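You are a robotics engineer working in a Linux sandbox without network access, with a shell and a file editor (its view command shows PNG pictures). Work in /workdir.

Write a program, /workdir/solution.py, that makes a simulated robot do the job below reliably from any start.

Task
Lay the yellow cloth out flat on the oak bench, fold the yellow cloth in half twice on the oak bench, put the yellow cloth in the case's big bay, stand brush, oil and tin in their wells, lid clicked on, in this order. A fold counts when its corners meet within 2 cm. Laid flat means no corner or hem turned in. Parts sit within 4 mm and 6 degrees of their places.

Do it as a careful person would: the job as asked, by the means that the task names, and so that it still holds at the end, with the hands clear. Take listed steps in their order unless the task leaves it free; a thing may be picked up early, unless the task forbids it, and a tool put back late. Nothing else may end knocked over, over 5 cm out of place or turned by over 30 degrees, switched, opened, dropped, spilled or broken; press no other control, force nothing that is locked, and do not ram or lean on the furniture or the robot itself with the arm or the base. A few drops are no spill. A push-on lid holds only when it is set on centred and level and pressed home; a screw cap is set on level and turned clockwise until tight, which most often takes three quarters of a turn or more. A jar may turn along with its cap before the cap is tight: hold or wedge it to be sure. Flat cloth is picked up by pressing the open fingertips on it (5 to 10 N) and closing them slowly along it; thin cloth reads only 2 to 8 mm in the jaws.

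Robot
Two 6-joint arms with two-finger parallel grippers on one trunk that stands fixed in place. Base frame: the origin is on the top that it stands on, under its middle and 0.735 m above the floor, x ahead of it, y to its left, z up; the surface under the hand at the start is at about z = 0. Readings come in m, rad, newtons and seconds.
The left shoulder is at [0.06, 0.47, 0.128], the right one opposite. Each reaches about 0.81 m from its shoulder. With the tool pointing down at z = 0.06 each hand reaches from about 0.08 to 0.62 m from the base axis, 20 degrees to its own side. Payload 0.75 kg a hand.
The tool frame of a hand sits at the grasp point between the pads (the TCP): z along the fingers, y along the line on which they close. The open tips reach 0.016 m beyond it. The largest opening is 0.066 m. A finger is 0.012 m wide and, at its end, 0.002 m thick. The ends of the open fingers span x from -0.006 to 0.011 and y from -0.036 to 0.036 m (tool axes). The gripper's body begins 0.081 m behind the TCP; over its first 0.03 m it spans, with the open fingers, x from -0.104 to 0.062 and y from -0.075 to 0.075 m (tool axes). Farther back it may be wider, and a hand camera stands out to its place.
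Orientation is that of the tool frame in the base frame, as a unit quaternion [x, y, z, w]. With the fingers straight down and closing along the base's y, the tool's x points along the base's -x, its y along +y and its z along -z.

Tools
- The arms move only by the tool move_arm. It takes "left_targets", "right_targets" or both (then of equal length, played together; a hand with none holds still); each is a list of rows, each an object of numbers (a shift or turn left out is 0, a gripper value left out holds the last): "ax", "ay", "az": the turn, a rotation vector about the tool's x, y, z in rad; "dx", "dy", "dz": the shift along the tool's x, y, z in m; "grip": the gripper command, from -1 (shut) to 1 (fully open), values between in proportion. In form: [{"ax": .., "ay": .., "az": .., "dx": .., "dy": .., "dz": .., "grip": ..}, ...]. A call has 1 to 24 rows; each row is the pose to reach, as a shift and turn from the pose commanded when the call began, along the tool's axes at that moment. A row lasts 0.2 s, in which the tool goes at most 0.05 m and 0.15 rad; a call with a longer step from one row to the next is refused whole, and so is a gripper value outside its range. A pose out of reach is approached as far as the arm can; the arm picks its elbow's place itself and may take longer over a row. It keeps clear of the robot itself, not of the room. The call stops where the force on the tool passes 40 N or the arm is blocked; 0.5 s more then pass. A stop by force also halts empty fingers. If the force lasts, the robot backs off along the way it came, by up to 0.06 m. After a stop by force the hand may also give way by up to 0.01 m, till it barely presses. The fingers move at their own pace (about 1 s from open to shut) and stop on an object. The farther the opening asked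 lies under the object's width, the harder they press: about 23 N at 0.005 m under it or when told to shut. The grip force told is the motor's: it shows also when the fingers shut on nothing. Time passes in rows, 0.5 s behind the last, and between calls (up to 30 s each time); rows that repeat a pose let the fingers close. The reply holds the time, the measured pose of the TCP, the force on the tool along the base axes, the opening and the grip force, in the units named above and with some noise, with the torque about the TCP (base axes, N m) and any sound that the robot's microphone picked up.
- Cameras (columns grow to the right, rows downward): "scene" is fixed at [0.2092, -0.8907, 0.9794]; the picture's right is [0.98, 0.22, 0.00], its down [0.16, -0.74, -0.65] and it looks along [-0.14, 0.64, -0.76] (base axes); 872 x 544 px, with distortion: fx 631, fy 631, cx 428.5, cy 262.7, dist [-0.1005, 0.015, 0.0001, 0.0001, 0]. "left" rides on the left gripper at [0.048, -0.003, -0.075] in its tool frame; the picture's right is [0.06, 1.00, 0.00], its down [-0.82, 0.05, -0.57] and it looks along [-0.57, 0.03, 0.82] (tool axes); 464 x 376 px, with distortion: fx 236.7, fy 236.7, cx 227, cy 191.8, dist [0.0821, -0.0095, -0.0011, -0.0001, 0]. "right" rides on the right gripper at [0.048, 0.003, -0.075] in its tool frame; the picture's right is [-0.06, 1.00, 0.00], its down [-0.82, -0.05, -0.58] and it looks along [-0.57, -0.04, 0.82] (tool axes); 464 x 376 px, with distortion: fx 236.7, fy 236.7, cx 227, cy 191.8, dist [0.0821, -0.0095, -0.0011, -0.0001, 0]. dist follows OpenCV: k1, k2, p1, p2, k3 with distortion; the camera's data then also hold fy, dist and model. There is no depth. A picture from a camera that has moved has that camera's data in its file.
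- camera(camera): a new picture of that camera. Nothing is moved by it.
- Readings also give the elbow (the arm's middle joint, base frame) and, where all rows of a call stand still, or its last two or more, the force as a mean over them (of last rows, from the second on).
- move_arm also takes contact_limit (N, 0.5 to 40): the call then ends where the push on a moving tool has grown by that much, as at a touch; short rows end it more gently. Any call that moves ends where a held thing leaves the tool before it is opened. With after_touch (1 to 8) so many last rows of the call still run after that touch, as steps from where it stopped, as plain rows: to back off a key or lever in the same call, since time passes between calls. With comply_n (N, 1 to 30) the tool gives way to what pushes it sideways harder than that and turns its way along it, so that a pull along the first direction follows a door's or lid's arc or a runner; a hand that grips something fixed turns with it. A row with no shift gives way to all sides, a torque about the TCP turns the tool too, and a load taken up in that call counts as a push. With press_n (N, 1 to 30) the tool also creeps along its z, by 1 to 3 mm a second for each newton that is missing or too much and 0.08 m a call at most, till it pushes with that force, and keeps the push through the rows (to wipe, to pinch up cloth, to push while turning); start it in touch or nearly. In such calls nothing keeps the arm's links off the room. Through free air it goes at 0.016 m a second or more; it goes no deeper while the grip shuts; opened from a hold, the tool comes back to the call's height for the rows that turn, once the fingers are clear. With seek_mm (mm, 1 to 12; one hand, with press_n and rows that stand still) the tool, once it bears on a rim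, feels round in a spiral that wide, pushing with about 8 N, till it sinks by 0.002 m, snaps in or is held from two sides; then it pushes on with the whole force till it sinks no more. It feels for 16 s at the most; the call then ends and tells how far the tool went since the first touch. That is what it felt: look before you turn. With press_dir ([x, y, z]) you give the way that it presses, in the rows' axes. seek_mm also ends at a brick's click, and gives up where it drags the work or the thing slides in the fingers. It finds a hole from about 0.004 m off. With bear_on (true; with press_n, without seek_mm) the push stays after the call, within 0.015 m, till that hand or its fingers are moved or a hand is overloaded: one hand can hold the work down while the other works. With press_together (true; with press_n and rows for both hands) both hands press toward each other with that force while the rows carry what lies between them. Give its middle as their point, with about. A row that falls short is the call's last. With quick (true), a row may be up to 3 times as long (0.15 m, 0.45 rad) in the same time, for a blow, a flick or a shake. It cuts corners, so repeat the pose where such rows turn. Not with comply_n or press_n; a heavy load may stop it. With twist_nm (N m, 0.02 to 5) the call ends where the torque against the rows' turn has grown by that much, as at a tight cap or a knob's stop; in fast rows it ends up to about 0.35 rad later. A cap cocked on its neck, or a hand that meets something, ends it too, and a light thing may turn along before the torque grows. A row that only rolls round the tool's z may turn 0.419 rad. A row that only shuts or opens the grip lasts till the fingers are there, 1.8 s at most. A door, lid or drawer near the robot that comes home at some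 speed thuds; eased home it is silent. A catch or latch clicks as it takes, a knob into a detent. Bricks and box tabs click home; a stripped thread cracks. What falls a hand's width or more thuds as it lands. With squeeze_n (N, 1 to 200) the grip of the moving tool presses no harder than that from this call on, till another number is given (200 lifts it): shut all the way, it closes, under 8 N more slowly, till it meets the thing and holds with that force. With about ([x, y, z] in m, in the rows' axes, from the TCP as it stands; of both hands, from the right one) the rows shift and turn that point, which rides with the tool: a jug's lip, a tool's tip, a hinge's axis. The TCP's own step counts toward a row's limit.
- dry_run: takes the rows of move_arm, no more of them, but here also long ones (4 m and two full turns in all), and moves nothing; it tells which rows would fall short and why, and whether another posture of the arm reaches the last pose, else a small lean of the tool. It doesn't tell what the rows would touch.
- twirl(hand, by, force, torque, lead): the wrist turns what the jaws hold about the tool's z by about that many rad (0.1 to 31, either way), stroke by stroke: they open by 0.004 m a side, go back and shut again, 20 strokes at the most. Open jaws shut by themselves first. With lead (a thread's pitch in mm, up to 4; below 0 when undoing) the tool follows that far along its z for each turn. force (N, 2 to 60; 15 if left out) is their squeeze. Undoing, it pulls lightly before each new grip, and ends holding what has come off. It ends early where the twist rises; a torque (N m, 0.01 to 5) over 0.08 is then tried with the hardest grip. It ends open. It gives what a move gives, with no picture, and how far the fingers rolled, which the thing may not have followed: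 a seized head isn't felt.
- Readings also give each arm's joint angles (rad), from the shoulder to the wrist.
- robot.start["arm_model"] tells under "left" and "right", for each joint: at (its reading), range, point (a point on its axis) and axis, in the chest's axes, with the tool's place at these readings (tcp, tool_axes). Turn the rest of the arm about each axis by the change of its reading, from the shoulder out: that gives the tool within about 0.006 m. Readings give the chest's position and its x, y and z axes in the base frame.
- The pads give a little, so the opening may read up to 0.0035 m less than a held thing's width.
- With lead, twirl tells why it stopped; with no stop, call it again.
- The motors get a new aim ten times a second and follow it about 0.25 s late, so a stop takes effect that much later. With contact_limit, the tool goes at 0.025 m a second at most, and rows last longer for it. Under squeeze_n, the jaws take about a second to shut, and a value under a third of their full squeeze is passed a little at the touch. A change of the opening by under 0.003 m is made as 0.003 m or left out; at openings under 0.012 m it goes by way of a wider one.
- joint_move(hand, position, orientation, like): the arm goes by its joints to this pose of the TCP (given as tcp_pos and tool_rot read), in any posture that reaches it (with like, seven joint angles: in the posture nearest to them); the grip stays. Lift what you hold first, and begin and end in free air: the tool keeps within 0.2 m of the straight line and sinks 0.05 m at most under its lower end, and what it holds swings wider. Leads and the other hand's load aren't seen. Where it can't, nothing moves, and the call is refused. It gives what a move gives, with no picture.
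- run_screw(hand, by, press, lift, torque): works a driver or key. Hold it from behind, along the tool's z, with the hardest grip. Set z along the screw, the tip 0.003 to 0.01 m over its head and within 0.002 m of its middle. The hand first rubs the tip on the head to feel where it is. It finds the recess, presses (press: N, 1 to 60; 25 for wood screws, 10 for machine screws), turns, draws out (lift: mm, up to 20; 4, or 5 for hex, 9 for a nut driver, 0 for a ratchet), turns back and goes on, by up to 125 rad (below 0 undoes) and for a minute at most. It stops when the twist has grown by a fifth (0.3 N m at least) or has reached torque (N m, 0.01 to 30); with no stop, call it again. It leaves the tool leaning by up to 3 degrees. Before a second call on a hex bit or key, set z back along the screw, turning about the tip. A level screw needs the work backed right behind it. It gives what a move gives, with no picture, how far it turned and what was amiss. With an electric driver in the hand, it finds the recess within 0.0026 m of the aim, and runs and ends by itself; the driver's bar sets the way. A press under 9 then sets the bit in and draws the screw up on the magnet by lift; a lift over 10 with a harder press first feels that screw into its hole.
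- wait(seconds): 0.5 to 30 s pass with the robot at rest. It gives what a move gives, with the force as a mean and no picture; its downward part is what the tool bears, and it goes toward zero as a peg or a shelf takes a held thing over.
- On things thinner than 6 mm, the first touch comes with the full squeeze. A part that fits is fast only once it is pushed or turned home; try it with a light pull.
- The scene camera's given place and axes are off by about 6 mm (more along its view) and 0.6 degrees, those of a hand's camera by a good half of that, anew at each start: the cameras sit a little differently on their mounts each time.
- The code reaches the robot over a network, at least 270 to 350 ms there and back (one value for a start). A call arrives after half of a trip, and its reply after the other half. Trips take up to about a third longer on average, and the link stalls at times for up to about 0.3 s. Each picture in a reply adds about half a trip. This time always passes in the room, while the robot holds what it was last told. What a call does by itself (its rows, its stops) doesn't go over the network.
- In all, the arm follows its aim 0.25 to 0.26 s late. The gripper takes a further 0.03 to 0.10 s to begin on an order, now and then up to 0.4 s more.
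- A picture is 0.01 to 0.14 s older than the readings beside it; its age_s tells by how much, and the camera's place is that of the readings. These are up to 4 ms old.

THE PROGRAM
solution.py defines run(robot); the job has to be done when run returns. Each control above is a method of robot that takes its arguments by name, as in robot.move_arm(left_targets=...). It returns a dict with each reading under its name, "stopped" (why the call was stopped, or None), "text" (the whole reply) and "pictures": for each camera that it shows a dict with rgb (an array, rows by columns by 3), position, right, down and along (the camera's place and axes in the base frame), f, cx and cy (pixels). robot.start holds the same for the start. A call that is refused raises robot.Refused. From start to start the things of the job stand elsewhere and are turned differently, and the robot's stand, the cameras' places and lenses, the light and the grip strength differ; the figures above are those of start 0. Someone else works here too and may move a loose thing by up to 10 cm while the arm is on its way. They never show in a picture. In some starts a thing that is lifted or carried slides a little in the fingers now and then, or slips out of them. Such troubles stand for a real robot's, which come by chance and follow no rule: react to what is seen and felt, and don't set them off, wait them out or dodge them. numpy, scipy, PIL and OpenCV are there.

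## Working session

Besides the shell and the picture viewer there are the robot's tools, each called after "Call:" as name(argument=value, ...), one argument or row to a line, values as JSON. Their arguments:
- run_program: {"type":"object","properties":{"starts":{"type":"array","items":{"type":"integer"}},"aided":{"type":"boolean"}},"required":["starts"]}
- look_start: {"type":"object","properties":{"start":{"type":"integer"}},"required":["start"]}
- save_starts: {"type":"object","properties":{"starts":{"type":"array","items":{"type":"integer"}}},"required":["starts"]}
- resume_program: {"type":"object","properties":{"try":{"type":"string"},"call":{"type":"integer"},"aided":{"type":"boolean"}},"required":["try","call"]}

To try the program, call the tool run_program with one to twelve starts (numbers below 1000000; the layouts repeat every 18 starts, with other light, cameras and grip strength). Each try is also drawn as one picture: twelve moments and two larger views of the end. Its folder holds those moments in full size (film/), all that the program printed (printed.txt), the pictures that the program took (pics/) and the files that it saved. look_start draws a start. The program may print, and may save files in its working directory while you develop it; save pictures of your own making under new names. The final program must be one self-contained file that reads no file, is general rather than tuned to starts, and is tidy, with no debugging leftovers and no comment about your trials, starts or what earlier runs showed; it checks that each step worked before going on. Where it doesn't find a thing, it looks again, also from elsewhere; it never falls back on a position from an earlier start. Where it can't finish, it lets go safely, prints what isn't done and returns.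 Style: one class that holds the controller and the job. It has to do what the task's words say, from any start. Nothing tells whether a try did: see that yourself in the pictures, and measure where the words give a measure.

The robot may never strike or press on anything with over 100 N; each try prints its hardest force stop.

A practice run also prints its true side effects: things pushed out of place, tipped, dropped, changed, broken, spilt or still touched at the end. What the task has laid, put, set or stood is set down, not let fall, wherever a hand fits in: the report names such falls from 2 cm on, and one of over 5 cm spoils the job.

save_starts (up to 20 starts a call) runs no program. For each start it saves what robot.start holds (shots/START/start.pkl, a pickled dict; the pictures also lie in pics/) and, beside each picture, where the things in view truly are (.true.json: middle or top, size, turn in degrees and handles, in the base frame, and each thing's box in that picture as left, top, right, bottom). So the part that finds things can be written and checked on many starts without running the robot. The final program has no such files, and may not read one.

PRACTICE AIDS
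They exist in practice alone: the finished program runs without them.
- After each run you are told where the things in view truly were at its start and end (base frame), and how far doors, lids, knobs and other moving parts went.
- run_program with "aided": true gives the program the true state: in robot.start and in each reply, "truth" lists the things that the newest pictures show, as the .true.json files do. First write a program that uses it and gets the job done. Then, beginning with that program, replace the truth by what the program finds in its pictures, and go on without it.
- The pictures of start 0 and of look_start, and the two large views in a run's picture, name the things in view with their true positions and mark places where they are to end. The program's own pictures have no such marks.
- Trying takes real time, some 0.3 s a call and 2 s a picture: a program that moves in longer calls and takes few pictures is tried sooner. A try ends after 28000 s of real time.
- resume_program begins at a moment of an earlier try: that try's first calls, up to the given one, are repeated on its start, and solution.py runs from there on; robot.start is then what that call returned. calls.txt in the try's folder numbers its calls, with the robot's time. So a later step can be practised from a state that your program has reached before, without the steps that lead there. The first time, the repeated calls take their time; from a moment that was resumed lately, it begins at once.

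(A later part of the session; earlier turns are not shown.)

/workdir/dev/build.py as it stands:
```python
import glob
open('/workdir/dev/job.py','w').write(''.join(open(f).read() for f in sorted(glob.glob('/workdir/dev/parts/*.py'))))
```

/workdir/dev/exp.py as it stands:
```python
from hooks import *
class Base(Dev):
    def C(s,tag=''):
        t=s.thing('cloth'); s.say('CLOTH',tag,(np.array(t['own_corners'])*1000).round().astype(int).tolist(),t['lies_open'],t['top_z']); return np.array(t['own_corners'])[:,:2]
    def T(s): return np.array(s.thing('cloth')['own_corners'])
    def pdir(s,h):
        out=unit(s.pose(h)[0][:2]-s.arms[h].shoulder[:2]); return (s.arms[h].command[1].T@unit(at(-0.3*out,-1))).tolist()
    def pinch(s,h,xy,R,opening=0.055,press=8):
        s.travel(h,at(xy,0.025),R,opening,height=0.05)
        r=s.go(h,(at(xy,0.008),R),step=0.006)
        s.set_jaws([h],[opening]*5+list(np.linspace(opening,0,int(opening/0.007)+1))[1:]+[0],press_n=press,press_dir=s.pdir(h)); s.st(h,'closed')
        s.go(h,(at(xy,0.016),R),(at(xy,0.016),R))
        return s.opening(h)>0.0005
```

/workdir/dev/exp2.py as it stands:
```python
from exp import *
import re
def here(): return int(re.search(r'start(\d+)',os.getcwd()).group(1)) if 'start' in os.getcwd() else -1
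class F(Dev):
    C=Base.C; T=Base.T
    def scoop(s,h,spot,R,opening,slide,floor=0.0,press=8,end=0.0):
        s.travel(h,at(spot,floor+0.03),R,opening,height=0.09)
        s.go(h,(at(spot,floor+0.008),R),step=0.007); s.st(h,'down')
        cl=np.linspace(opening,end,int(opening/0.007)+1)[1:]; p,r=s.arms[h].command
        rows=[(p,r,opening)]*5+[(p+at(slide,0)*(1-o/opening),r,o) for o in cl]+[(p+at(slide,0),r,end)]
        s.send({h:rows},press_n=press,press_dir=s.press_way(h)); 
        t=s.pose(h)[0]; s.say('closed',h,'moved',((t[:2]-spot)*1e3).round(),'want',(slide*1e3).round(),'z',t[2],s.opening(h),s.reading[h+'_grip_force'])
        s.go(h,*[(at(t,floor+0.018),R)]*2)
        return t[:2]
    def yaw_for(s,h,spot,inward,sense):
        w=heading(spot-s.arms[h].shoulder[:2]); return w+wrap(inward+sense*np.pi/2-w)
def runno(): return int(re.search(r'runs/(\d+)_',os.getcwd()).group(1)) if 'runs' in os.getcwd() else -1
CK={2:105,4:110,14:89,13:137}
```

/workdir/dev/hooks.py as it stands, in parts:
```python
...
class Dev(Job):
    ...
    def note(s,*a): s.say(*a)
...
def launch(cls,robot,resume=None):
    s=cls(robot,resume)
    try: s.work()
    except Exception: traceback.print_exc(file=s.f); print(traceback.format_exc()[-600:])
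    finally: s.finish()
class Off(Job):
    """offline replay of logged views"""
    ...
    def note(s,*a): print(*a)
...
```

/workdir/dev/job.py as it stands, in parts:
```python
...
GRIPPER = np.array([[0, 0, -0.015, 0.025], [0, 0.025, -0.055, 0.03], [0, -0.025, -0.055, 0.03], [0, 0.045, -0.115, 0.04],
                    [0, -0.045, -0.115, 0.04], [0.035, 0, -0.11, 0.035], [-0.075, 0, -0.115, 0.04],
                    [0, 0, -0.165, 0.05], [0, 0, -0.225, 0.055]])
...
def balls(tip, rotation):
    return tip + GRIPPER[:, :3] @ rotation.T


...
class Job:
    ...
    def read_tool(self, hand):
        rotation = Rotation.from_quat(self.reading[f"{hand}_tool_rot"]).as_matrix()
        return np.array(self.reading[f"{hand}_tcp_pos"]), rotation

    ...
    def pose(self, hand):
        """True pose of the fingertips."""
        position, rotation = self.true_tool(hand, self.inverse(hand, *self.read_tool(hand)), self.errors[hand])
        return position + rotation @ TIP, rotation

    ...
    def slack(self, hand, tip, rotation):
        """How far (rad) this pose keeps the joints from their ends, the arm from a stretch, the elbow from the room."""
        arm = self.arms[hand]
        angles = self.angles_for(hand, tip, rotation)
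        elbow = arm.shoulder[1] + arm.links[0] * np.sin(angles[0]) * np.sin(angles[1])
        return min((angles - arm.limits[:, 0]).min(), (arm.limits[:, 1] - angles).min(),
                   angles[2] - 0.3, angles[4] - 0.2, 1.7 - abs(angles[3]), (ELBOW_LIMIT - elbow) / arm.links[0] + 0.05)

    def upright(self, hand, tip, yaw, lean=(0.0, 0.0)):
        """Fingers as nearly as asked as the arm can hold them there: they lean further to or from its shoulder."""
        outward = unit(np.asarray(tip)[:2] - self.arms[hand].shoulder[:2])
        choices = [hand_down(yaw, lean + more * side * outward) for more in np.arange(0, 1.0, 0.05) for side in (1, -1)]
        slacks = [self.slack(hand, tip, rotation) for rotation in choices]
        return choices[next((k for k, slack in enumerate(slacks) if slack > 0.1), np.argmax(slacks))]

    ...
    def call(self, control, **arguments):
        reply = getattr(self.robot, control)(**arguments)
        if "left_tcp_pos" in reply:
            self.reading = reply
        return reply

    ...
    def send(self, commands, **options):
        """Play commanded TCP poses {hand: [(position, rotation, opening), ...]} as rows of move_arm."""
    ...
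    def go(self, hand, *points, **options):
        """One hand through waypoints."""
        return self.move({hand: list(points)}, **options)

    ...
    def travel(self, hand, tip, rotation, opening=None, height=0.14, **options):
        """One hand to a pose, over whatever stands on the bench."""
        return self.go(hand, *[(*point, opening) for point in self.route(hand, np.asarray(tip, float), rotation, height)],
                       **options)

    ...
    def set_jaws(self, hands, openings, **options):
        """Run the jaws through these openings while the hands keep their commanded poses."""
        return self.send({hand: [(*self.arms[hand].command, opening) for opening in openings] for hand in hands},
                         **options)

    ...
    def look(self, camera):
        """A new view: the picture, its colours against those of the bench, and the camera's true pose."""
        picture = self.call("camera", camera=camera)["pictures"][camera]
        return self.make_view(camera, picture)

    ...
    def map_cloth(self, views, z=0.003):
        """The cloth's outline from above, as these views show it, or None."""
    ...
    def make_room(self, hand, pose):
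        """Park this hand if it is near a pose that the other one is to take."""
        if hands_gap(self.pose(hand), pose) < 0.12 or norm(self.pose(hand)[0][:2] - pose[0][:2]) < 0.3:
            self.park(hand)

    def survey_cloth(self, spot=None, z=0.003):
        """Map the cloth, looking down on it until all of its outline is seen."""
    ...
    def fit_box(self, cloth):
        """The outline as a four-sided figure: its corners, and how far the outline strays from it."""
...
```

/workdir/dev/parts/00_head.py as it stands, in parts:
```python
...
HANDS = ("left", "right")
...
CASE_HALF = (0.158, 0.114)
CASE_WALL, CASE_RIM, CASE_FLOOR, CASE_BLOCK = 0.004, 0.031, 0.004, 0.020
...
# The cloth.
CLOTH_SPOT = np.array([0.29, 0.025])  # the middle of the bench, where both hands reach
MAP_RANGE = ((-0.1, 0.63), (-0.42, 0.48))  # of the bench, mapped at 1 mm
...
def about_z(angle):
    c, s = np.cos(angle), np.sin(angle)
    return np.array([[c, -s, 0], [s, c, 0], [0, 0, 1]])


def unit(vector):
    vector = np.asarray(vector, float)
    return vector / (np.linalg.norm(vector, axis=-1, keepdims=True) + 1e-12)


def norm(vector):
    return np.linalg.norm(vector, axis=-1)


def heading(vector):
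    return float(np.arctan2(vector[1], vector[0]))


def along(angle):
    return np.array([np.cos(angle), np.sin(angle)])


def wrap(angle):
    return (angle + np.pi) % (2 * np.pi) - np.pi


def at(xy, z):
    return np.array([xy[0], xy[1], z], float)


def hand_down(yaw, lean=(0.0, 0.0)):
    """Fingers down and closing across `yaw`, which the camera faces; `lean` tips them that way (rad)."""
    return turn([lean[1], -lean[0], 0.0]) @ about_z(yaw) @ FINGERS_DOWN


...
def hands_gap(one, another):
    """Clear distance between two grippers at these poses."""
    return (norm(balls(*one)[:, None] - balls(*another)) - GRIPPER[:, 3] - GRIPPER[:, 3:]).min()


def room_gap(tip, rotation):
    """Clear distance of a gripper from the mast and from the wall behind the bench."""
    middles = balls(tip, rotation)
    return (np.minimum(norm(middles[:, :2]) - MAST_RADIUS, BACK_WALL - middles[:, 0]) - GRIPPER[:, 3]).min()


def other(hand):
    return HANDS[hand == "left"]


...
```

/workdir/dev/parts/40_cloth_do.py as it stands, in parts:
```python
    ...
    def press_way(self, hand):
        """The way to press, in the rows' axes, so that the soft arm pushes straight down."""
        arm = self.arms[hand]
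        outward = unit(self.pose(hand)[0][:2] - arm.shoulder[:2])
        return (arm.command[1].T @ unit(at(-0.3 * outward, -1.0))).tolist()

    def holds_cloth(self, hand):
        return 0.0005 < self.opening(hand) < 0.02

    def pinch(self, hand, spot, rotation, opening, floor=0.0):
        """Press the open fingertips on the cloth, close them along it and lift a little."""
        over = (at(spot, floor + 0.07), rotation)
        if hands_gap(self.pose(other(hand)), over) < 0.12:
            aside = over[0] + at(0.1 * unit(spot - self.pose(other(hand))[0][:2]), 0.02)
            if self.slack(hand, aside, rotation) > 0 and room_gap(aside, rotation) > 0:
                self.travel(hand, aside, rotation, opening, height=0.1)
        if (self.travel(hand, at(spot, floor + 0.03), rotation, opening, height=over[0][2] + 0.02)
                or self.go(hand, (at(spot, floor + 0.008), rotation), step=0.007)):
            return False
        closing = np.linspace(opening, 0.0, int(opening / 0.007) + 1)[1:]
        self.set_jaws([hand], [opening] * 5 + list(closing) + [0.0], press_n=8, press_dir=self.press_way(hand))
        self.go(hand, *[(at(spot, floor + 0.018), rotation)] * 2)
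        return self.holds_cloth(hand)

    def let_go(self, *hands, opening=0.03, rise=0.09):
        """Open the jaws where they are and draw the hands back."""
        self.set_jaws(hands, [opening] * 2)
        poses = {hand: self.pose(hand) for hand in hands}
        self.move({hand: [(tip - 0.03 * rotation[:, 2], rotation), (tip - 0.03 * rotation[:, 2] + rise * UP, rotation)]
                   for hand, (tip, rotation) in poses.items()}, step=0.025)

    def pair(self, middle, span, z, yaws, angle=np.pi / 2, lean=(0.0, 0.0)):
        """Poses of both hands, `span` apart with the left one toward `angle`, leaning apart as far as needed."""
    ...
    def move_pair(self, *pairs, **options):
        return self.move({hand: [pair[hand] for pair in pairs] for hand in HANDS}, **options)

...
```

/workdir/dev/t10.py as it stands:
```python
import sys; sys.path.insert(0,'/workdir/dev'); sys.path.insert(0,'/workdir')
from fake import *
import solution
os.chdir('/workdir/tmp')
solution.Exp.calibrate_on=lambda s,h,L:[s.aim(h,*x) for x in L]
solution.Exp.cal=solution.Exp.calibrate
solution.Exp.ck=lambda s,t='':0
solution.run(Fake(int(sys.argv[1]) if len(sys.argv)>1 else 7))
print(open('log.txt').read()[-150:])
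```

Call:
resume_program(
  try="014_start4",
  call=110,
  aided=true,
)

```text
start 4: the program ran to its end; ended at 381 s after 58 calls; force stops 0; side effects: none; picture: runs/022_start4/film.png
truly, at the start (base frame, m): yellow cloth middle [0.21, 0.066, 0.022], its own corners [[0.178, 0.1, 0.001], [0.143, -0.011, 0.001], [0.245, 0.009, 0.001], [0.289, 0.169, 0.001]], 26% lying open; oak bench top [0.225, 0.035, 0.0], turned -90.0 degrees; case's big bay top [0.287, -0.29, 0.005], turned -90.0 degrees; small wax tin middle [0.179, 0.327, 0.013], turned 1.0 degrees; small oil bottle middle [0.396, 0.329, 0.04], turned -97.0 degrees; round polish brush middle [0.12, 0.235, 0.032], turned 133.0 degrees; small wax tin lid middle [0.021, 0.256, 0.006], turned -70.0 degrees; small carton of corners middle [0.59, -0.481, 0.025], turned -86.0 degrees; small carton of zip pulls middle [0.59, -0.403, 0.029], turned -90.0 degrees; small carton of sliders middle [0.59, -0.325, 0.033], turned -93.0 degrees; care case middle [0.24, -0.29, 0.016], turned -90.0 degrees; small carton of toggles middle [0.59, 0.331, 0.025], turned -85.0 degrees
truly, at the end (base frame, m): yellow cloth middle [0.263, 0.008, 0.002], its own corners [[0.405, -0.139, 0.004], [0.14, -0.098, 0.001], [0.121, 0.165, 0.003], [0.421, 0.148, 0.016]], 93% lying open; oak bench top [0.225, 0.035, 0.0], turned -90.0 degrees; case's big bay top [0.283, -0.295, 0.005], turned -89.0 degrees; small wax tin middle [0.179, 0.327, 0.013], turned 1.0 degrees; small oil bottle middle [0.396, 0.329, 0.04], turned -97.0 degrees; round polish brush middle [0.103, 0.26, 0.032], turned 132.0 degrees; small wax tin lid middle [0.021, 0.256, 0.006], turned -70.0 degrees; care case middle [0.236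, -0.296, 0.016], turned -89.0 degrees; small carton of strap ends middle [0.59, 0.487, 0.033], turned -91.0 degrees; small carton of clasps middle [0.59, 0.409, 0.029], turned -93.0 degrees; small carton of key rings middle [0.59, 0.565, 0.025], turned -86.0 degrees; small carton of toggles middle [0.59, 0.331, 0.025], turned -85.0 degrees
```

Call:
resume_program(
  try="014_start14",
  call=89,
  aided=true,
)

```text
start 14: the program ran to its end; ended at 317 s after 62 calls; force stops 0; side effects: none; picture: runs/023_start14/film.png
truly, at the start (base frame, m): yellow cloth middle [0.25, 0.006, 0.016], its own corners [[0.222, 0.043, 0.001], [0.184, -0.024, 0.001], [0.31, -0.057, 0.001], [0.319, 0.133, 0.002]], 30% lying open; oak bench top [0.225, 0.035, 0.0], turned -90.0 degrees; case's big bay top [0.287, -0.29, 0.005], turned -90.0 degrees; small wax tin middle [0.15, 0.326, 0.013], turned -158.0 degrees; small oil bottle middle [0.229, 0.303, 0.04], turned -89.0 degrees; round polish brush middle [0.45, 0.31, 0.032], turned 25.0 degrees; small wax tin lid middle [0.22, 0.422, 0.006], turned -60.0 degrees; small carton of corners middle [0.59, -0.481, 0.025], turned -86.0 degrees; small carton of zip pulls middle [0.59, -0.403, 0.029], turned -90.0 degrees; small carton of sliders middle [0.59, -0.325, 0.033], turned -93.0 degrees; care case middle [0.24, -0.29, 0.016], turned -90.0 degrees; small carton of toggles middle [0.59, 0.331, 0.025], turned -85.0 degrees; small carton of clasps middle [0.59, 0.409, 0.029], turned -93.0 degrees
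truly, at the end (base frame, m): yellow cloth middle [0.309, 0.021, 0.001], its own corners [[0.143, 0.161, 0.001], [0.188, -0.126, 0.001], [0.477, -0.112, 0.01], [0.438, 0.184, 0.008]], 97% lying open; case's big bay top [0.287, -0.29, 0.005], turned -90.0 degrees; small wax tin middle [0.15, 0.326, 0.013], turned -158.0 degrees; small oil bottle middle [0.229, 0.303, 0.04], turned -89.0 degrees; round polish brush middle [0.45, 0.31, 0.032], turned 25.0 degrees; small wax tin lid middle [0.22, 0.422, 0.006], turned -60.0 degrees; care case middle [0.24, -0.29, 0.016], turned -90.0 degrees; small carton of strap ends middle [0.59, 0.487, 0.033], turned -91.0 degrees; small carton of clasps middle [0.59, 0.409, 0.029], turned -93.0 degrees; small carton of key rings middle [0.59, 0.565, 0.025], turned -86.0 degrees; small carton of toggles middle [0.59, 0.331, 0.025], turned -85.0 degrees
```

```bash
cd /workdir; for r in 022_start4 023_start14; do echo $r; grep -E "CLOTH|END|after|closed|!" runs/$r/log.txt | grep -v "stops so far" | cut -d']' -f2- | sed 's/moved.*z //' | cut -c1-130; done
```

```text
022_start4
 CLOTH  [[402, -117, 1], [110, -117, 1], [107, 184, 10], [404, 182, 16]] 0.96 0.016
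 closed right 0.0037920025834149856 0.0032 0.1
 END 0.003 lifted corner [ 0.409 -0.12   0.001] open 0.0032 0.0
    after [ 0.409 -0.12   0.001] sides 0.301 0.298
 closed right 0.004040707816967307 0.0026 0.9
 END 0.003 lifted corner [ 0.364 -0.075  0.091] open 0.0023 0.5
    after [ 0.403 -0.111  0.001] sides 0.285 0.293
 closed right 0.004041791394129461 0.002 25.0
 END 0.002 lifted corner [ 0.357 -0.069  0.089] open 0.002 25.4
    after [ 0.39  -0.096  0.04 ] sides 0.265 0.284
 closed right 0.004031208448249852 0.0023 1.9
 END 0.002 lifted corner [ 0.35  -0.07   0.067] open 0.0023 1.3
    after [ 0.4   -0.111  0.001] sides 0.261 0.278
 closed right 0.0025062064253241687 0.0017 25.5
 END 0 lifted corner [ 0.161 -0.092  0.097] open 0.0017 24.9
    after [ 0.126 -0.127  0.001] sides 0.285 0.295
 closed right 0.0024971322057091815 0.0017 24.9
 END 0 lifted corner [ 0.166 -0.085  0.103] open 0.0017 24.8
    after [ 0.125 -0.124  0.001] sides 0.281 0.289
 closed right 0.0027989688753260362 0.0052 3.3
 END 0 lifted corner [ 0.167 -0.079  0.08 ] open 0.0017 25.0
    after [ 0.14  -0.098  0.001] sides 0.268 0.264
 END
023_start14
 CLOTH  [[171, 160, 1], [194, -142, 2], [503, -116, 12], [470, 179, 7]] 0.96 0.012
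 closed left 0.0026865040637684724 0.0016 17.5
 END 0 lifted corner [0.215 0.124 0.093] open 0.0016 17.6
    after [0.174 0.157 0.001] sides 0.288 0.299
 closed left 0.0026739292066176625 0.0019 18.1
 END 0 lifted corner [0.211 0.116 0.092] open 0.0019 18.5
    after [0.173 0.16  0.001] sides 0.278 0.295
 closed left 0.0026996043306115325 0.0016 18.9
 END 0 lifted corner [0.202 0.114 0.102] open 0.0016 18.9
    after [0.16  0.16  0.025] sides 0.286 0.292
 closed right 0.003638620304890601 0.0043 0.0
 END 0.004 lifted corner [ 0.184 -0.127  0.007] open 0.0032 0.0
    after [ 0.184 -0.127  0.007] sides 0.298 0.304
 closed right 0.0036563877256389765 0.0027 0.1
 END 0.003 lifted corner [ 0.222 -0.085  0.1  ] open 0.0027 0.5
    after [ 0.185 -0.125  0.005] sides 0.297 0.301
 closed right 0.0034733014108254447 0.0024 8.6
 END 0.002 lifted corner [ 0.223 -0.08   0.095] open 0.0022 7.8
    after [ 0.186 -0.125  0.002] sides 0.295 0.297
 closed right 0.0035014631426053162 0.0024 0.5
 END 0.002 lifted corner [ 0.224 -0.079  0.091] open 0.0019 20.7
    after [ 0.188 -0.127  0.001] sides 0.291 0.29
 END
```

```bash
cd /workdir
python3 - <<'E'
s=open('dev/parts/00_head.py').read()
s=s.replace("CLOTH_SPOT = np.array([0.29, 0.025])  # the middle of the bench, where both hands reach",
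"""CLOTH_SIDE = 0.30
LAYER = 0.002  # thickness of the cloth
CLOTH_SPOT = np.array([0.29, 0.045])  # the middle of the bench, where both hands reach""")
s=s.replace('''def other(hand):''','''def finger_points(tip, rotation, opening):
    """Points on the outer sides of the fingers."""
    outline = np.array([[x, side * (opening / 2 + y), z] for side in (1, -1) for x in (-0.006, 0.006)
                        for y, z in ((0.002, 0.0), (0.014, -0.011), (0.026, -0.021), (0.036, -0.03), (0.045, -0.038))])
    return tip + outline @ rotation.T


def other(hand):''')
open('dev/parts/00_head.py','w').write(s)
E
cat > dev/parts/45_fold.py <<'E'
    # ------------------------------------------------------------------ folding

    def plan_edge(self, ends, layers):
        """How the hands take the two corners (left, right) of an edge that has the cloth on its left, or None."""
        across = heading(ends[0] - ends[1])
        bites, waiting = {}, None
        for hand, corner, side in zip(HANDS, ends, (1, -1)):
            options = [self.plan_bite(hand, corner, across + np.pi / 2 + side * (np.pi / 4 + shift), side, layers, waiting)
                       for shift in (0.0, 0.25, 0.5)]
            bite = bites[hand] = min(filter(None, options), key=lambda bite: bite.tilt, default=None)
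            if bite is None:
                return None
            tip = at(bite.grip, 0.025)
            waiting = bite.waiting = (tip, self.upright(hand, tip, bite.yaw, -0.6 * (layers > 1) * along(across)))
        return bites

    def corners_ahead(self, line, z):
        """The two corners (left, right) of the cloth that lies on the bench beyond x = `line`, or None."""
        cloth = self.map_cloth([self.look(hand) for hand in HANDS], z)
        outline = cloth.outline[cloth.outline[:, 0] > line] if cloth else []
        if len(outline) < 100:
            return None
        return np.array([outline[(outline @ [1.0, side]).argmax()] for side in (1, -1)])

    def fold(self, bites, width, layers, front, y):
        """Hang the cloth from an edge, lay its lower half down backwards and its upper half forwards onto it."""
        if not self.take(bites):
            return False
        inset = (0.014, 0.011)
        span = width - 2 * inset[1]
        yaws = {"left": -np.pi / 4, "right": np.pi / 4}
        self.hang(bites, np.array([front + 0.06, y]), span, yaws)

        def stage(x, z):
            return self.pair(np.array([front + x, y]), span, z, yaws)

        self.move_pair(stage(0.08, 0.34), stage(0.08, 0.34), stage(0.08, 0.33), step=0.01)
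        self.call("wait", seconds=1.0)
        self.C('hang')
        self.move_pair(stage(0.04, 0.29), stage(-0.06, 0.21), stage(-0.16, 0.13), stage(-0.22, 0.09), step=0.02)
        self.call("wait", seconds=0.5)
        corners = self.corners_ahead(front - 0.08, LAYER * layers)
        self.C('half'); self.note('corners', corners.ravel())
        angle = heading(corners[0] - corners[1])
        forward = along(angle - np.pi / 2)
        target, start = corners.mean(0) - inset[0] * forward, np.array([front - 0.22, y])
        turned = {hand: yaw + angle - np.pi / 2 for hand, yaw in yaws.items()}
        way = [self.pair(start + share * (target - start), span, z, turned, np.pi / 2 + min(1, 2 * share) * (angle - np.pi / 2))
               for share, z in ((0.2, 0.115), (0.4, 0.125), (0.6, 0.105), (0.8, 0.065), (0.95, 0.03))]
        self.move_pair(*way, step=0.02)
        self.move_pair(self.pair(target, span, 0.009 + LAYER * layers, turned, angle), step=0.01)
        self.C('down')
        self.let_go(*HANDS)
        return True

E
python3 - <<'E'
s=open('/workdir/dev/parts/40_cloth_do.py').read()
a=s.index("    def pinch(self"); b=s.index("    def let_go")
s=s[:a]+'''    def plan_bite(self, hand, point, inward, sense, layers=1, avoid=None, opening=0.042, outside=0.01):
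        """A pinch at a point of the cloth's outline: one finger beside the cloth, the other on it; or None.

        The hand tilts about its closing line where it must, and about the other so that both fingers bear.
        """
        waist = heading(point - self.arms[hand].shoulder[:2])
        yaw = waist + wrap(inward + sense * np.pi / 2 - waist)
        spot, grip = (point + (share * opening - outside) * along(inward) for share in (0.5, 1.0))
        roll = -(layers - 1) * LAYER / opening * along(inward)
        for tilt in (0.0, 0.15, -0.15, 0.3, -0.3, 0.45, -0.45):
            rotation = hand_down(yaw, tilt * along(yaw) - roll)
            poses = [(at(xy, z), rotation) for xy, z in ((spot, 0.0), (spot, 0.05), (grip, 0.0))]
            if self.clear_of_things(*poses[0], opening) and all(
                    self.slack(hand, *pose) > 0.05 and room_gap(*pose) > 0.005
                    and (avoid is None or hands_gap(pose, avoid) > 0.03) for pose in poses):
                return SimpleNamespace(spot=spot, grip=grip, inward=inward, yaw=yaw, rotation=rotation, opening=opening,
                                       tilt=abs(tilt), layers=layers)
        return None

    def clear_of_things(self, tip, rotation, opening):
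        """Whether the fingers keep off the case."""
        local = (finger_points(tip, rotation, opening) - at(self.case, 0.0)) @ about_z(self.case[2])
        return not ((np.abs(local[:, :2]) < np.add(CASE_HALF, 0.006)).all(1) & (local[:, 2] < CASE_RIM + 0.008)).any()

    def pinch(self, hand, bite):
        """Press the open fingertips on the cloth, close them toward the inner one and lift a little."""
        spot, rotation, opening = bite.spot, bite.rotation, bite.opening
        over = (at(spot, 0.07), rotation)
        if hands_gap(self.pose(other(hand)), over) < 0.12:
            aside = over[0] + at(0.1 * unit(spot - self.pose(other(hand))[0][:2]), 0.02)
            if self.slack(hand, aside, rotation) > 0 and room_gap(aside, rotation) > 0:
                self.travel(hand, aside, rotation, opening, height=0.1)
        if (self.travel(hand, at(spot, 0.04), rotation, opening, height=0.09)
                or self.go(hand, (at(spot, 0.006 + LAYER * bite.layers), rotation), step=0.008)):
            return False
        position, axes = self.arms[hand].command
        shares = np.r_[np.zeros(4), np.linspace(0, 1, int(opening / 0.007) + 1), 1.0]
        self.send({hand: [(position + share * at(bite.grip - spot, 0.0), axes, (1 - share) * opening) for share in shares]},
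                  press_n=8, press_dir=self.press_way(hand))
        self.go(hand, *[(at(bite.grip, 0.02), rotation)] * 2)
        return self.holds_cloth(hand)

    def take(self, bites):
        """Pinch with the left hand and then with the right; if either misses, both let go."""
        self.make_room("right", (at(bites["left"].spot, 0.05), bites["left"].rotation))
        for count, hand in enumerate(HANDS, 1):
            if not self.pinch(hand, bites[hand]):
                self.let_go(*HANDS[:count])
                return False
            if hand == "left":
                self.go(hand, bites[hand].waiting)
        return True

    def hang(self, bites, middle, span, yaws):
        """Lift the pinched cloth until it hangs from both hands, side by side over `middle`."""
        left, right = (bites[hand].grip for hand in HANDS)
        start, angle = (left + right) / 2, heading(left - right)
        self.move_pair(*[self.pair(start + share * (middle - start), norm(left - right) + share * (span - norm(left - right)), z,
                                   {hand: bites[hand].yaw + share * (yaws[hand] - bites[hand].yaw) for hand in HANDS},
                                   angle + share * wrap(np.pi / 2 - angle))
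                         for share, z in ((0.0, 0.05), (0.1, 0.13), (0.35, 0.22), (0.7, 0.3), (1.0, 0.34))], step=0.03)

'''+s[b:]
open('/workdir/dev/parts/40_cloth_do.py','w').write(s)
E
cat > solution.py <<'E'
import sys; sys.path.insert(0,'/workdir/dev')
from exp2 import *
class Exp(F):
    def pinch(s,h,b):
        r=Dev.pinch(s,h,b); s.say('pinch',h,b.spot,'yaw',round(b.yaw,2),'tilt',b.tilt,r,s.opening(h),'corner dist',(norm(s.T()-s.pose(h)[0])*1e3).round()); return r
    def gaps(s,tag):
        T=s.T(); s.C(tag); s.say('GAPS',tag,[(i,j,int(norm(T[i]-T[j])*1e3)) for i,j in combinations(range(4),2) if norm(T[i]-T[j])<0.15])
    def box(s,spot,z):
        i0=len(s.views); cl=s.survey_cloth(spot,z); b=s.fit_box(cl); s.say('area',cl.area,b and (b.sides,b.bulge,b.blunt)); s.maps.append(dict(views=range(i0,len(s.views)),tips=None,truth=s.T())); return cl,b
    def work(s):
        s.maps=[]; c=s.C(); mid=c.mean(0)
        ends=[c[np.argmax((c-mid)@[1,sg])] for sg in (1,-1)]
        s.fold(s.plan_edge(ends,1),0.30,1,0.32,0.045); s.gaps('fold1')
        cl,b=s.box(np.array([0.24,0.03]),0.005); s.ck('fold1')
        ends=[b.tips[np.argmax(b.tips@d)] for d in ([1,-1],[-1,-1])]
        if here()<0: ends=[np.array([.32,-.1]),np.array([.165,-.1])]
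        s.fold(s.plan_edge(ends,2),0.155,2,0.38,0.0); s.gaps('fold2')
        cl,b=s.box(np.array([0.3,0.0]),0.008); s.ck('fold2')
def run(robot): launch(Exp,robot,f'/workdir/runs/014_start{here()}/ck_{CK[here()]}.pkl' if here()>=0 else None)
E
python3 dev/build.py; python3 dev/t10.py; grep -E "pinch|Error|line" tmp/log.txt | cut -c1-150
```

```text
^^^^^^^^^^^^^^^^^^^^^^^^^^^^^^^^^^^^^^^^^^^^^
  File "/workdir/dev/job.py", line 902, in plan_bite
    if self.clear_of_things(*poses[0], opening) and all(
       ~~~~~~~~~~~~~~~~~~~~^^^^^^^^^^^^^^^^^^^^
  File "/workdir/dev/job.py", line 911, in clear_of_things
    local = (finger_points(tip, rotation, opening) - at(self.case, 0.0)) @ about_z(self.case[2])
                                                     ~~^^^^^^^^^^^^^^^^
  File "/workdir/dev/job.py", line 93, in at
    return np.array([xy[0], xy[1], z], float)
                     ~~^^^
TypeError: 'NoneType' object is not subscriptable

93, in at
    return np.array([xy[0], xy[1], z], float)
                     ~~^^^
TypeError: 'NoneType' object is not subscriptable
[0 t=0 rt=0] END

  File "/workdir/dev/hooks.py", line 62, in launch
  File "/workdir/solution.py", line 13, in work
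  File "/workdir/dev/job.py", line 1083, in plan_edge
  File "/workdir/dev/job.py", line 902, in plan_bite
  File "/workdir/dev/job.py", line 911, in clear_of_things
  File "/workdir/dev/job.py", line 93, in at
TypeError: 'NoneType' object is not subscriptable
```

```bash
cd /workdir; python3 - <<'E'
s=open('/workdir/dev/parts/40_cloth_do.py').read()
s=s.replace("roll = -(layers - 1)","roll = (layers - 1)").replace("tilt * along(yaw) - roll","tilt * along(yaw) + roll")
open('/workdir/dev/parts/40_cloth_do.py','w').write(s)
s=open('/workdir/solution.py').read()
s=s.replace("s.maps=[]; c=s.C(); mid=c.mean(0)","s.maps=[]; c=s.C()\n        if here()<0: s.case=np.array([.24,-.29,0]); c=np.array([[.47,.18],[.47,-.12],[.17,-.12],[.17,.18]]); s.corners_ahead=lambda l,z:np.array([[l+.08,.1],[l+.08,-.05]])\n        mid=c.mean(0)")
open('/workdir/solution.py','w').write(s)
E
python3 dev/build.py; python3 dev/t10.py; grep -E "pinch|Error|line" tmp/log.txt | cut -c1-150
```

```text
ent call last):
  File "/workdir/dev/hooks.py", line 62, in launch
    try: s.work()
         ~~~~~~^^
  File "/workdir/solution.py", line 19, in work
    s.fold(s.plan_edge(ends,2),0.155,2,0.38,0.0); s.gaps('fold2')
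    ~~~~~~^^^^^^^^^^^^^^^^^^^^^^^^^^^^^^^^^^^^^^
  File "/workdir/dev/job.py", line 1102, in fold
    if not self.take(bites):
           ~~~~~~~~~^^^^^^^
  File "/workdir/dev/job.py", line 934, in take
    self.make_room("right", (at(bites["left"].spot, 0.05), bites["left"].rotation))
                                ~~~~~^^^^^^^^
TypeError: 'NoneType' object is not subscriptable

[4 t=9 rt=0] pinch left [0.4622 0.1722] yaw -0.79 tilt 0.0 True 0.002 corner dist [308. 372. 207. 253.]
[10 t=21 rt=0] pinch right [ 0.4622 -0.1122] yaw 0.79 tilt 0.0 True 0.002 corner dist [302. 297. 139. 368.]
  File "/workdir/dev/hooks.py", line 62, in launch
  File "/workdir/solution.py", line 19, in work
  File "/workdir/dev/job.py", line 1102, in fold
  File "/workdir/dev/job.py", line 934, in take
TypeError: 'NoneType' object is not subscriptableTraceback (most recent call last):
  File "/workdir/dev/t10.py", line 8, in <module>
    solution.run(Fake(int(sys.argv[1]) if len(sys.argv)>1 else 7))
    ~~~~~~~~~~~~^^^^^^^^^^^^^^^^^^^^^^^^^^^^^^^^^^^^^^^^^^^^^^^^^^
  File "/workdir/solution.py", line 21, in run
    def run(robot): launch(Exp,robot,f'/workdir/runs/014_start{here()}/ck_{CK[here()]}.pkl' if here()>=0 else None)
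                    ~~~~~~^^^^^^^^^^^^^^^^^^^^^^^^^^^^^^^^^^^^^^^^^^^^^^^^^^^^^^^^^^^^^^^^^^^^^^^^^^^^^^^^^^^^^^^^^
  File "/workdir/dev/hooks.py", line 64, in launch
    finally: s.finish()
             ~~~~~~~~^^
  File "/workdir/dev/hooks.py", line 59, in finish
    pickle.dump(dict(views=s.views,state=d),open('log.pkl','wb')); s.say('END')
    ~~~~~~~~~~~^^^^^^^^^^^^^^^^^^^^^^^^^^^^^^^^^^^^^^^^^^^^^^^^^^
AttributeError: Can't get local object 'Exp.work.<locals>.<lambda>'
```

```bash
cd /workdir; sed -i "s/s.corners_ahead=lambda l,z:/Exp.corners_ahead=lambda s,l,z:/" solution.py; cat > tmp/r.py <<'E'
import sys; sys.path.insert(0,'/workdir/dev')
from hooks import *
o=Off('014_start2'); print(o.arms['left'].links,o.arms['left'].limits.T, o.arms['right'].limits.T)
for y in (-0.12,-0.10,-0.07,-0.04):
  for x in (0.28,0.30,0.32,0.34,0.36):
    across=0; L=[o.plan_bite('left',np.array([x,y]),np.pi/2+np.pi/4+sh,1,2) for sh in (0,.25,.5)]
    b=o.plan_edge([np.array([x,y]),np.array([x-.155,y])],2)
    print((x,y),[l and l.tilt for l in L],b and (b['right'].tilt,round(b['right'].yaw,2)),end=' | ')
  print()
E
python3 tmp/r.py
```

```text
(np.float64(0.30590302384906237), np.float64(0.29999908333193287), np.float64(0.1997058086285925)) [[-3.0543 -1.6192 -0.161  -3.0543 -1.8326 -3.0543]
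 [ 3.0543  1.4176  2.9108  3.0543  2.1991  3.0543]] [[-3.0543 -1.6191 -0.1611 -3.0543 -1.8326 -3.0543]
 [ 3.0543  1.4178  2.9107  3.0543  2.1991  3.0543]]
(0.28, -0.12) [None, 0.45, 0.45] None | (0.3, -0.12) [None, None, 0.45] None | (0.32, -0.12) [None, None, 0.45] None | (0.34, -0.12) [None, None, None] None | (0.36, -0.12) [None, None, None] None | 
(0.28, -0.1) [0.45, 0.3, 0.3] None | (0.3, -0.1) [None, 0.45, 0.3] (0.3, -0.79) | (0.32, -0.1) [None, 0.45, 0.3] None | (0.34, -0.1) [None, None, 0.45] (0.45, -0.79) | (0.36, -0.1) [None, None, 0.45] (0.45, -0.79) | 
(0.28, -0.07) [0.15, 0.15, 0.15] None | (0.3, -0.07) [0.3, 0.15, 0.15] None | (0.32, -0.07) [0.3, 0.3, 0.15] (0.3, -0.79) | (0.34, -0.07) [None, 0.3, 0.3] (0.45, -0.79) | (0.36, -0.07) [None, 0.45, 0.3] (0.45, -0.79) | 
(0.28, -0.04) [0.0, 0.0, 0.0] None | (0.3, -0.04) [0.0, 0.0, 0.0] (0.3, -1.04) | (0.32, -0.04) [0.0, 0.0, 0.0] (0.45, -1.04) | (0.34, -0.04) [0.15, 0.15, 0.15] (0.45, -0.79) | (0.36, -0.04) [0.3, 0.15, 0.15] (0.45, -0.79) | 
```

```bash
cd /workdir; cat > tmp/r.py <<'E'
import sys; sys.path.insert(0,'/workdir/dev')
from hooks import *
o=Off('014_start2')
for x,y in ((.32,-.1),(.32,-.06)):
  b=o.plan_bite('left',np.array([x,y]),np.pi/2+np.pi/4+.5,1,2)
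  for wy in (b.yaw,-1.57,-2.36,-3.14):
   for lean in (0.6,0.85):
    tip=at(b.grip,.025); w=(tip,o.upright('left',tip,wy,[-lean,0]))
    out=[]
    for sh in (0,.5):
      inward=np.pi/4-sh; yaw=inward-np.pi/2; p=np.array([x-.155,y])
      for tilt in (0,.3):
        R=hand_down(yaw,tilt*along(yaw)); P=[(at(p+d*along(inward),z),R) for d,z in((.011,0),(.011,.05),(.032,0))]
        out.append((int(1e3*min(hands_gap(q,w) for q in P)),int(1e3*min(room_gap(*q) for q in P))))
    print((x,y),round(wy,2),lean,w[1][:,2].round(2),round(o.slack('left',*w),2),'low',(balls(*w)[:,2]-GRIPPER[:,3])[3:].min().round(3),out)
E
python3 tmp/r.py
```

```text
(0.32, -0.1) -1.86 0.6 [-0.42 -0.35 -0.84] 0.15 low 0.066 [(1, 77), (26, 28), (-5, 81), (-6, 54)]
(0.32, -0.1) -1.86 0.85 [-0.57 -0.45 -0.68] 0.17 low 0.044 [(21, 77), (43, 28), (7, 81), (10, 54)]
(0.32, -0.1) -1.57 0.6 [-0.42 -0.35 -0.84] 0.14 low 0.062 [(1, 77), (21, 28), (-9, 81), (-5, 54)]
(0.32, -0.1) -1.57 0.85 [-0.57 -0.45 -0.68] 0.16 low 0.038 [(21, 77), (40, 28), (4, 81), (10, 54)]
(0.32, -0.1) -2.36 0.6 [-0.42 -0.35 -0.84] 0.17 low 0.063 [(0, 77), (5, 28), (-5, 81), (3, 54)]
(0.32, -0.1) -2.36 0.85 [-0.57 -0.45 -0.68] 0.18 low 0.04 [(25, 77), (32, 28), (12, 81), (17, 54)]
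(0.32, -0.1) -3.14 0.6 [-0.42 -0.35 -0.84] 0.2 low 0.065 [(-16, 77), (4, 28), (-20, 81), (-20, 54)]
(0.32, -0.1) -3.14 0.85 [-0.59 -0.41 -0.69] 0.11 low 0.045 [(6, 77), (30, 28), (1, 81), (0, 54)]
(0.32, -0.06) -1.86 0.6 [-0.47 -0.22 -0.85] 0.19 low 0.065 [(9, 65), (25, 20), (-5, 59), (2, 38)]
(0.32, -0.06) -1.86 0.85 [-0.64 -0.29 -0.71] 0.11 low 0.043 [(25, 65), (42, 20), (7, 59), (15, 38)]
(0.32, -0.06) -1.57 0.6 [-0.47 -0.22 -0.85] 0.19 low 0.062 [(10, 65), (19, 20), (-7, 59), (4, 38)]
(0.32, -0.06) -1.57 0.85 [-0.64 -0.29 -0.71] 0.1 low 0.038 [(23, 65), (39, 20), (5, 59), (15, 38)]
(0.32, -0.06) -2.36 0.6 [-0.47 -0.22 -0.85] 0.21 low 0.067 [(-3, 65), (10, 20), (3, 59), (8, 38)]
(0.32, -0.06) -2.36 0.85 [-0.64 -0.29 -0.71] 0.13 low 0.045 [(20, 65), (36, 20), (16, 59), (19, 38)]
(0.32, -0.06) -3.14 0.6 [-0.47 -0.22 -0.85] 0.24 low 0.067 [(-6, 65), (0, 20), (-19, 59), (-10, 38)]
(0.32, -0.06) -3.14 0.85 [-0.64 -0.29 -0.71] 0.16 low 0.046 [(15, 65), (28, 20), (2, 59), (8, 38)]
```

```bash
cd /workdir; cat > solution.py <<'E'
import sys; sys.path.insert(0,'/workdir/dev')
from exp2 import *
class Exp(F):
    def probe(s,yl,yr,ll,lr,ang=np.pi/2,mid=np.array([.27,0.]),z=0.1):
        spans=np.r_[0.36,0.3,np.linspace(0.25,0.04,22)]; rows={h:[] for h in HANDS}; P=[]
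        for sp in spans:
            pp={}
            for h,sg,y,l in zip(HANDS,(1,-1),(yl,yr),(ll,lr)):
                tip=at(mid+sg*sp/2*along(ang),z); R=hand_down(y+ang-np.pi/2,-sg*l*along(ang)); pp[h]=(tip,R)
                rows[h].append(s.row(h,tip-R@TIP,R,None))
            P.append(pp)
        try: r=s.robot.dry_run(left_targets=rows['left'],right_targets=rows['right'])
        except Exception as e: s.say('EXC',e); return
        s.out.append(dict(cfg=(yl,yr,ll,lr,ang),spans=spans,P=P,text=r['text'],keys=list(r)))
    def work(s):
        s.out=[]; s.move_pair(s.pair(np.array([.27,0]),.4,.15,{'left':-.78,'right':.78}))
        s.set_jaws(HANDS,[0,0,0,0])
        q=np.pi/4
        for yl,yr in ((-q,q),(0,0),(-2*q,2*q),(2*q,-2*q),(q,-q),(3*q,q),(-q,-3*q),(-3*q,3*q),(2*q,2*q),(q,q)):
            for l in ((0,0),(.3,.3),(.6,0),(.6,.6)): s.probe(yl,yr,*l)
        for yl,yr in ((-q,q),(0,0),(2*q,2*q)):
            for l in ((0,0),(.6,0)): s.probe(yl,yr,*l,ang=0,mid=np.array([.25,-.03]))
        pickle.dump(s.out,open('probe.pkl','wb'))
        s.move_pair(s.pair(np.array([.3,0]),.3,.12,{'left':-1.57,'right':0})); s.pic('left')
        s.move_pair(s.pair(np.array([.3,0]),.3,.12,{'left':-1.57,'right':1.57},lean=np.array([0,-.3]))); s.pic('left'); s.pic('scene')
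def run(robot): launch(Exp,robot,f'/workdir/runs/014_start{here()}/ck_{CK[here()]}.pkl' if here()>=0 else None)
E
python3 dev/t10.py
```

```text
[7 t=10 rt=0]   pic 2 scene - ([[0.174, 0.025, 0.001], [0.156, -0.068, 0.001], [0.34, -0.016, 0.001], [0.203, 0.177, 0.001]], 0.37)
[7 t=10 rt=0] END
```

Call:
resume_program(
  try="014_start2",
  call=105,
  aided=true,
)

```text
start 2: the program ran to its end; ended at 282 s after 53 calls; force stops 0; side effects: none; picture: runs/024_start2/film.png
truly, at the start (base frame, m): yellow cloth middle [0.191, 0.071, 0.016], its own corners [[0.175, 0.096, 0.001], [0.123, 0.018, 0.001], [0.254, -0.007, 0.001], [0.268, 0.199, 0.002]], 30% lying open; case's big bay top [0.287, -0.29, 0.005], turned -90.0 degrees; small wax tin middle [0.169, 0.306, 0.013], turned -39.0 degrees; small oil bottle middle [0.013, 0.286, 0.04], turned 151.0 degrees; round polish brush middle [0.383, 0.238, 0.032], turned 80.0 degrees; small wax tin lid middle [0.306, 0.433, 0.006], turned -13.0 degrees; small carton of corners middle [0.59, -0.481, 0.025], turned -86.0 degrees; small carton of zip pulls middle [0.59, -0.403, 0.029], turned -90.0 degrees; small carton of sliders middle [0.59, -0.325, 0.033], turned -93.0 degrees; small carton of clasps middle [0.59, 0.409, 0.029], turned -93.0 degrees; small carton of toggles middle [0.59, 0.331, 0.025], turned -85.0 degrees; small carton of strap ends middle [0.59, 0.487, 0.033], turned -91.0 degrees; care case middle [0.24, -0.29, 0.016], turned -90.0 degrees; small carton of key rings middle [0.59, 0.565, 0.025], turned -86.0 degrees
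truly, at the end (base frame, m): yellow cloth middle [0.33, 0.023, 0.001], its own corners [[0.176, -0.134, 0.001], [0.477, -0.119, 0.007], [0.484, 0.185, 0.005], [0.178, 0.166, 0.009]], 97% lying open; oak bench top [0.225, 0.035, 0.0], turned -90.0 degrees; case's big bay top [0.287, -0.29, 0.005], turned -90.0 degrees; small wax tin middle [0.169, 0.306, 0.013], turned -39.0 degrees; small oil bottle middle [0.013, 0.286, 0.04], turned 151.0 degrees; round polish brush middle [0.383, 0.238, 0.032], turned 80.0 degrees; small wax tin lid middle [0.306, 0.433, 0.006], turned -13.0 degrees; care case middle [0.24, -0.29, 0.016], turned -90.0 degrees; small carton of toggles middle [0.59, 0.331, 0.025], turned -85.0 degrees; small carton of sliders middle [0.59, -0.325, 0.033], turned -93.0 degrees; small carton of clasps middle [0.59, 0.409, 0.029], turned -93.0 degrees; small carton of zip pulls middle [0.59, -0.403, 0.029], turned -90.0 degrees
```

```bash
cd /workdir; python3 - <<'E'
import pickle
o=pickle.load(open('runs/024_start2/probe.pkl','rb')); print(len(o),o[0]['keys']); print(o[0]['text'][:900]); print(o[5]['text'][:400])
E
python3 dev/show.py 2 all 3 560
```

```text
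46 ['stopped', 'text', 'every row is in reach', 'truth', 'pictures']
every row is in reach
every row is in reach
```

View /workdir/tmp/a.png

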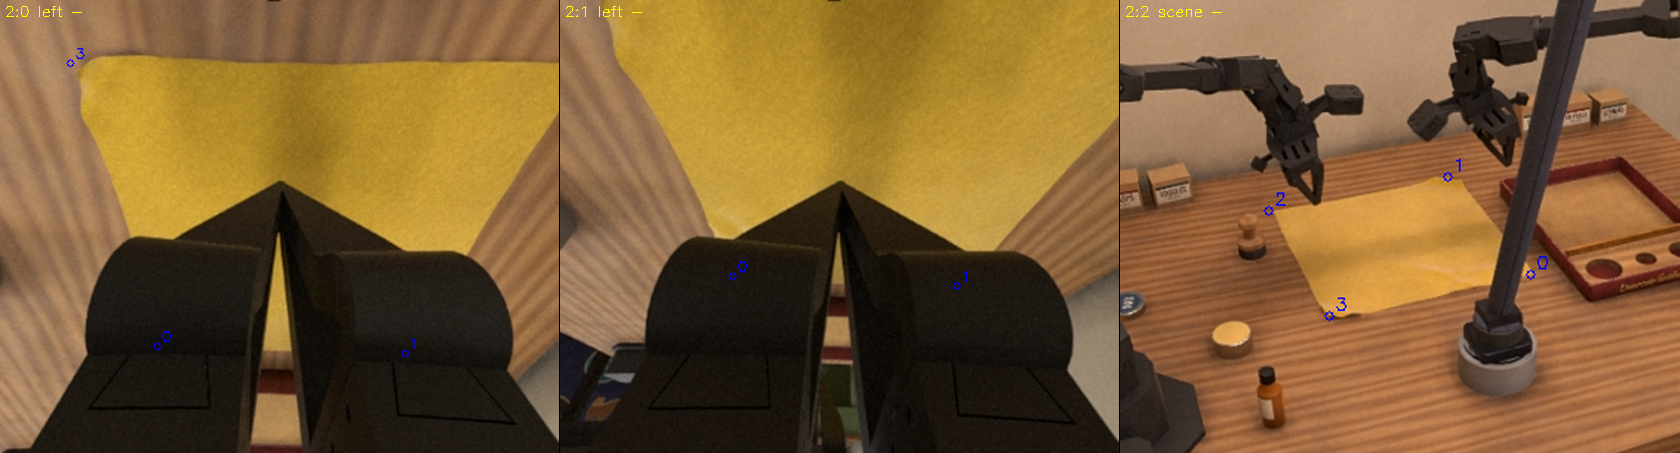

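```bash
cd /workdir; python3 - <<'E'
import pickle,numpy as np
o=pickle.load(open('runs/024_start2/probe.pkl','rb'))
from collections import Counter
print(Counter(x['text'][:300] for x in o).most_common(6))
E
grep -h "would meet\|other arm" runs/*/log.txt | cut -c1-260 | sort | uniq -c | sort -rn | head -5
```

```text
[('every row is in reach', 30), ('left hand would fall short: row 20 (row 20: the arm would meet the other arm; short by 0.005 m and 0.0 rad; another posture of the arm reaches the last pose)', 2), ('left hand would fall short: row 1, 2, 3, 4, 5, 6, 7, 8, 9, 10, 11, 12, 13, 14, 15, 16, 17, 18, 19, 20, 21, 22, 23, 24 (row 1: joint 6 at its end (1 is at the shoulder); short by 0.009 m and 0.454 rad; another posture of the arm reaches the last pose)', 2), ('right hand would fall short: row 1, 2, 3, 4, 5, 6, 7, 8, 9, 10, 11, 12, 13, 14, 15, 16, 17, 18, 19, 20, 21, 22, 23, 24 (row 1: joint 6 at its end (1 is at the shoulder); short by 0.005 m and 0.227 rad; another posture of the arm reaches the last pose)', 2), ('left hand would fall short: row 21 (row 21: the arm would meet the other arm; short by 0.004 m and 0.0 rad; another posture of the arm reaches the last pose)', 1), ('left hand would fall short: row 20 (row 20: the arm would meet the other arm; short by 0.004 m and 0.0 rad; another posture of the arm reaches the last pose)', 1)]
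      1 [51 t=107 rt=289]    ! ['right hand out of reach, approached as far as the arm can: row 1 (row 1: the arm would meet the other arm; short by 0.026 m and 0.0 rad)', 'the left forearm leant on something, up to 16 N']
      1 [49 t=104 rt=281]    ! ["right hand out of reach, approached as far as the arm can: row 2 (row 2: the arm would meet the robot's body; short by 0.0 m and 0.0 rad)", 'the left forearm leant on something, up to 16 N']
      1 [48 t=103 rt=279]    ! ['right hand out of reach, approached as far as the arm can: row 2 (row 2: the arm would meet the other arm; short by 0.007 m and 0.0 rad)', 'the left forearm leant on something, up to 16 N']
      1 [47 t=102 rt=276]    ! ['right hand out of reach, approached as far as the arm can: row 1 (row 1: the arm would meet the other arm; short by 0.015 m and 0.052 rad)', 'the left forearm leant on something, up to 21 N']
      1 [45 t=100 rt=269]    ! ['right hand out of reach, approached as far as the arm can: row 1 (row 1: the arm would meet the other arm; short by 0.016 m and 0.017 rad)', 'the left forearm leant on something, up to 22 N']
```

```bash
cd /workdir; cat > solution.py <<'E'
import sys; sys.path.insert(0,'/workdir/dev')
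from exp2 import *
class Exp(F):
    def probe(s,yl,ll,ang):
        p,Rr=s.read_tool('right'); t0=p+Rr@TIP
        spans=np.r_[0.3,np.linspace(0.25,0.03,23)]; rows=[]; P=[]
        for sp in spans:
            tip=t0+at(sp*along(ang),0); R=hand_down(yl+ang-np.pi/2,-ll*along(ang)); P.append((tip,R)); rows.append(s.row('left',tip-R@TIP,R,None))
        try: r=s.robot.dry_run(left_targets=rows)
        except Exception as e: s.say('EXC',e); return
        s.out.append(dict(cfg=(s.cur,yl,ll,ang),spans=spans,P=P,right=(t0,Rr),text=r['text']))
    def work(s):
        s.out=[]; s.move_pair(s.pair(np.array([.27,0.1]),.4,.15,{'left':-.78,'right':.78}))
        s.set_jaws(HANDS,[0,0,0,0])
        q=np.pi/4
        for yr in (2*q,q,0,-q,-2*q+.2):
            for lr in (0,.45):
                s.cur=(yr,lr); s.go('right',(np.array([.25,-.07,.1]),hand_down(yr,[0,lr])))
                for yl in (-2*q,-q,0,q,2*q-.2):
                    for ll in (0,.45): s.probe(yl,ll,np.pi/2)
        pickle.dump(s.out,open('probe.pkl','wb'))
def run(robot): launch(Exp,robot,f'/workdir/runs/014_start{here()}/ck_{CK[here()]}.pkl' if here()>=0 else None)
E
python3 dev/t10.py
```

```text
 'dry_run'
[12 t=24 rt=0] EXC 'Fake' object has no attribute 'dry_run'
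[12 t=24 rt=0] EXC 'Fake' object has no attribute 'dry_run'
[12 t=24 rt=0] END
```

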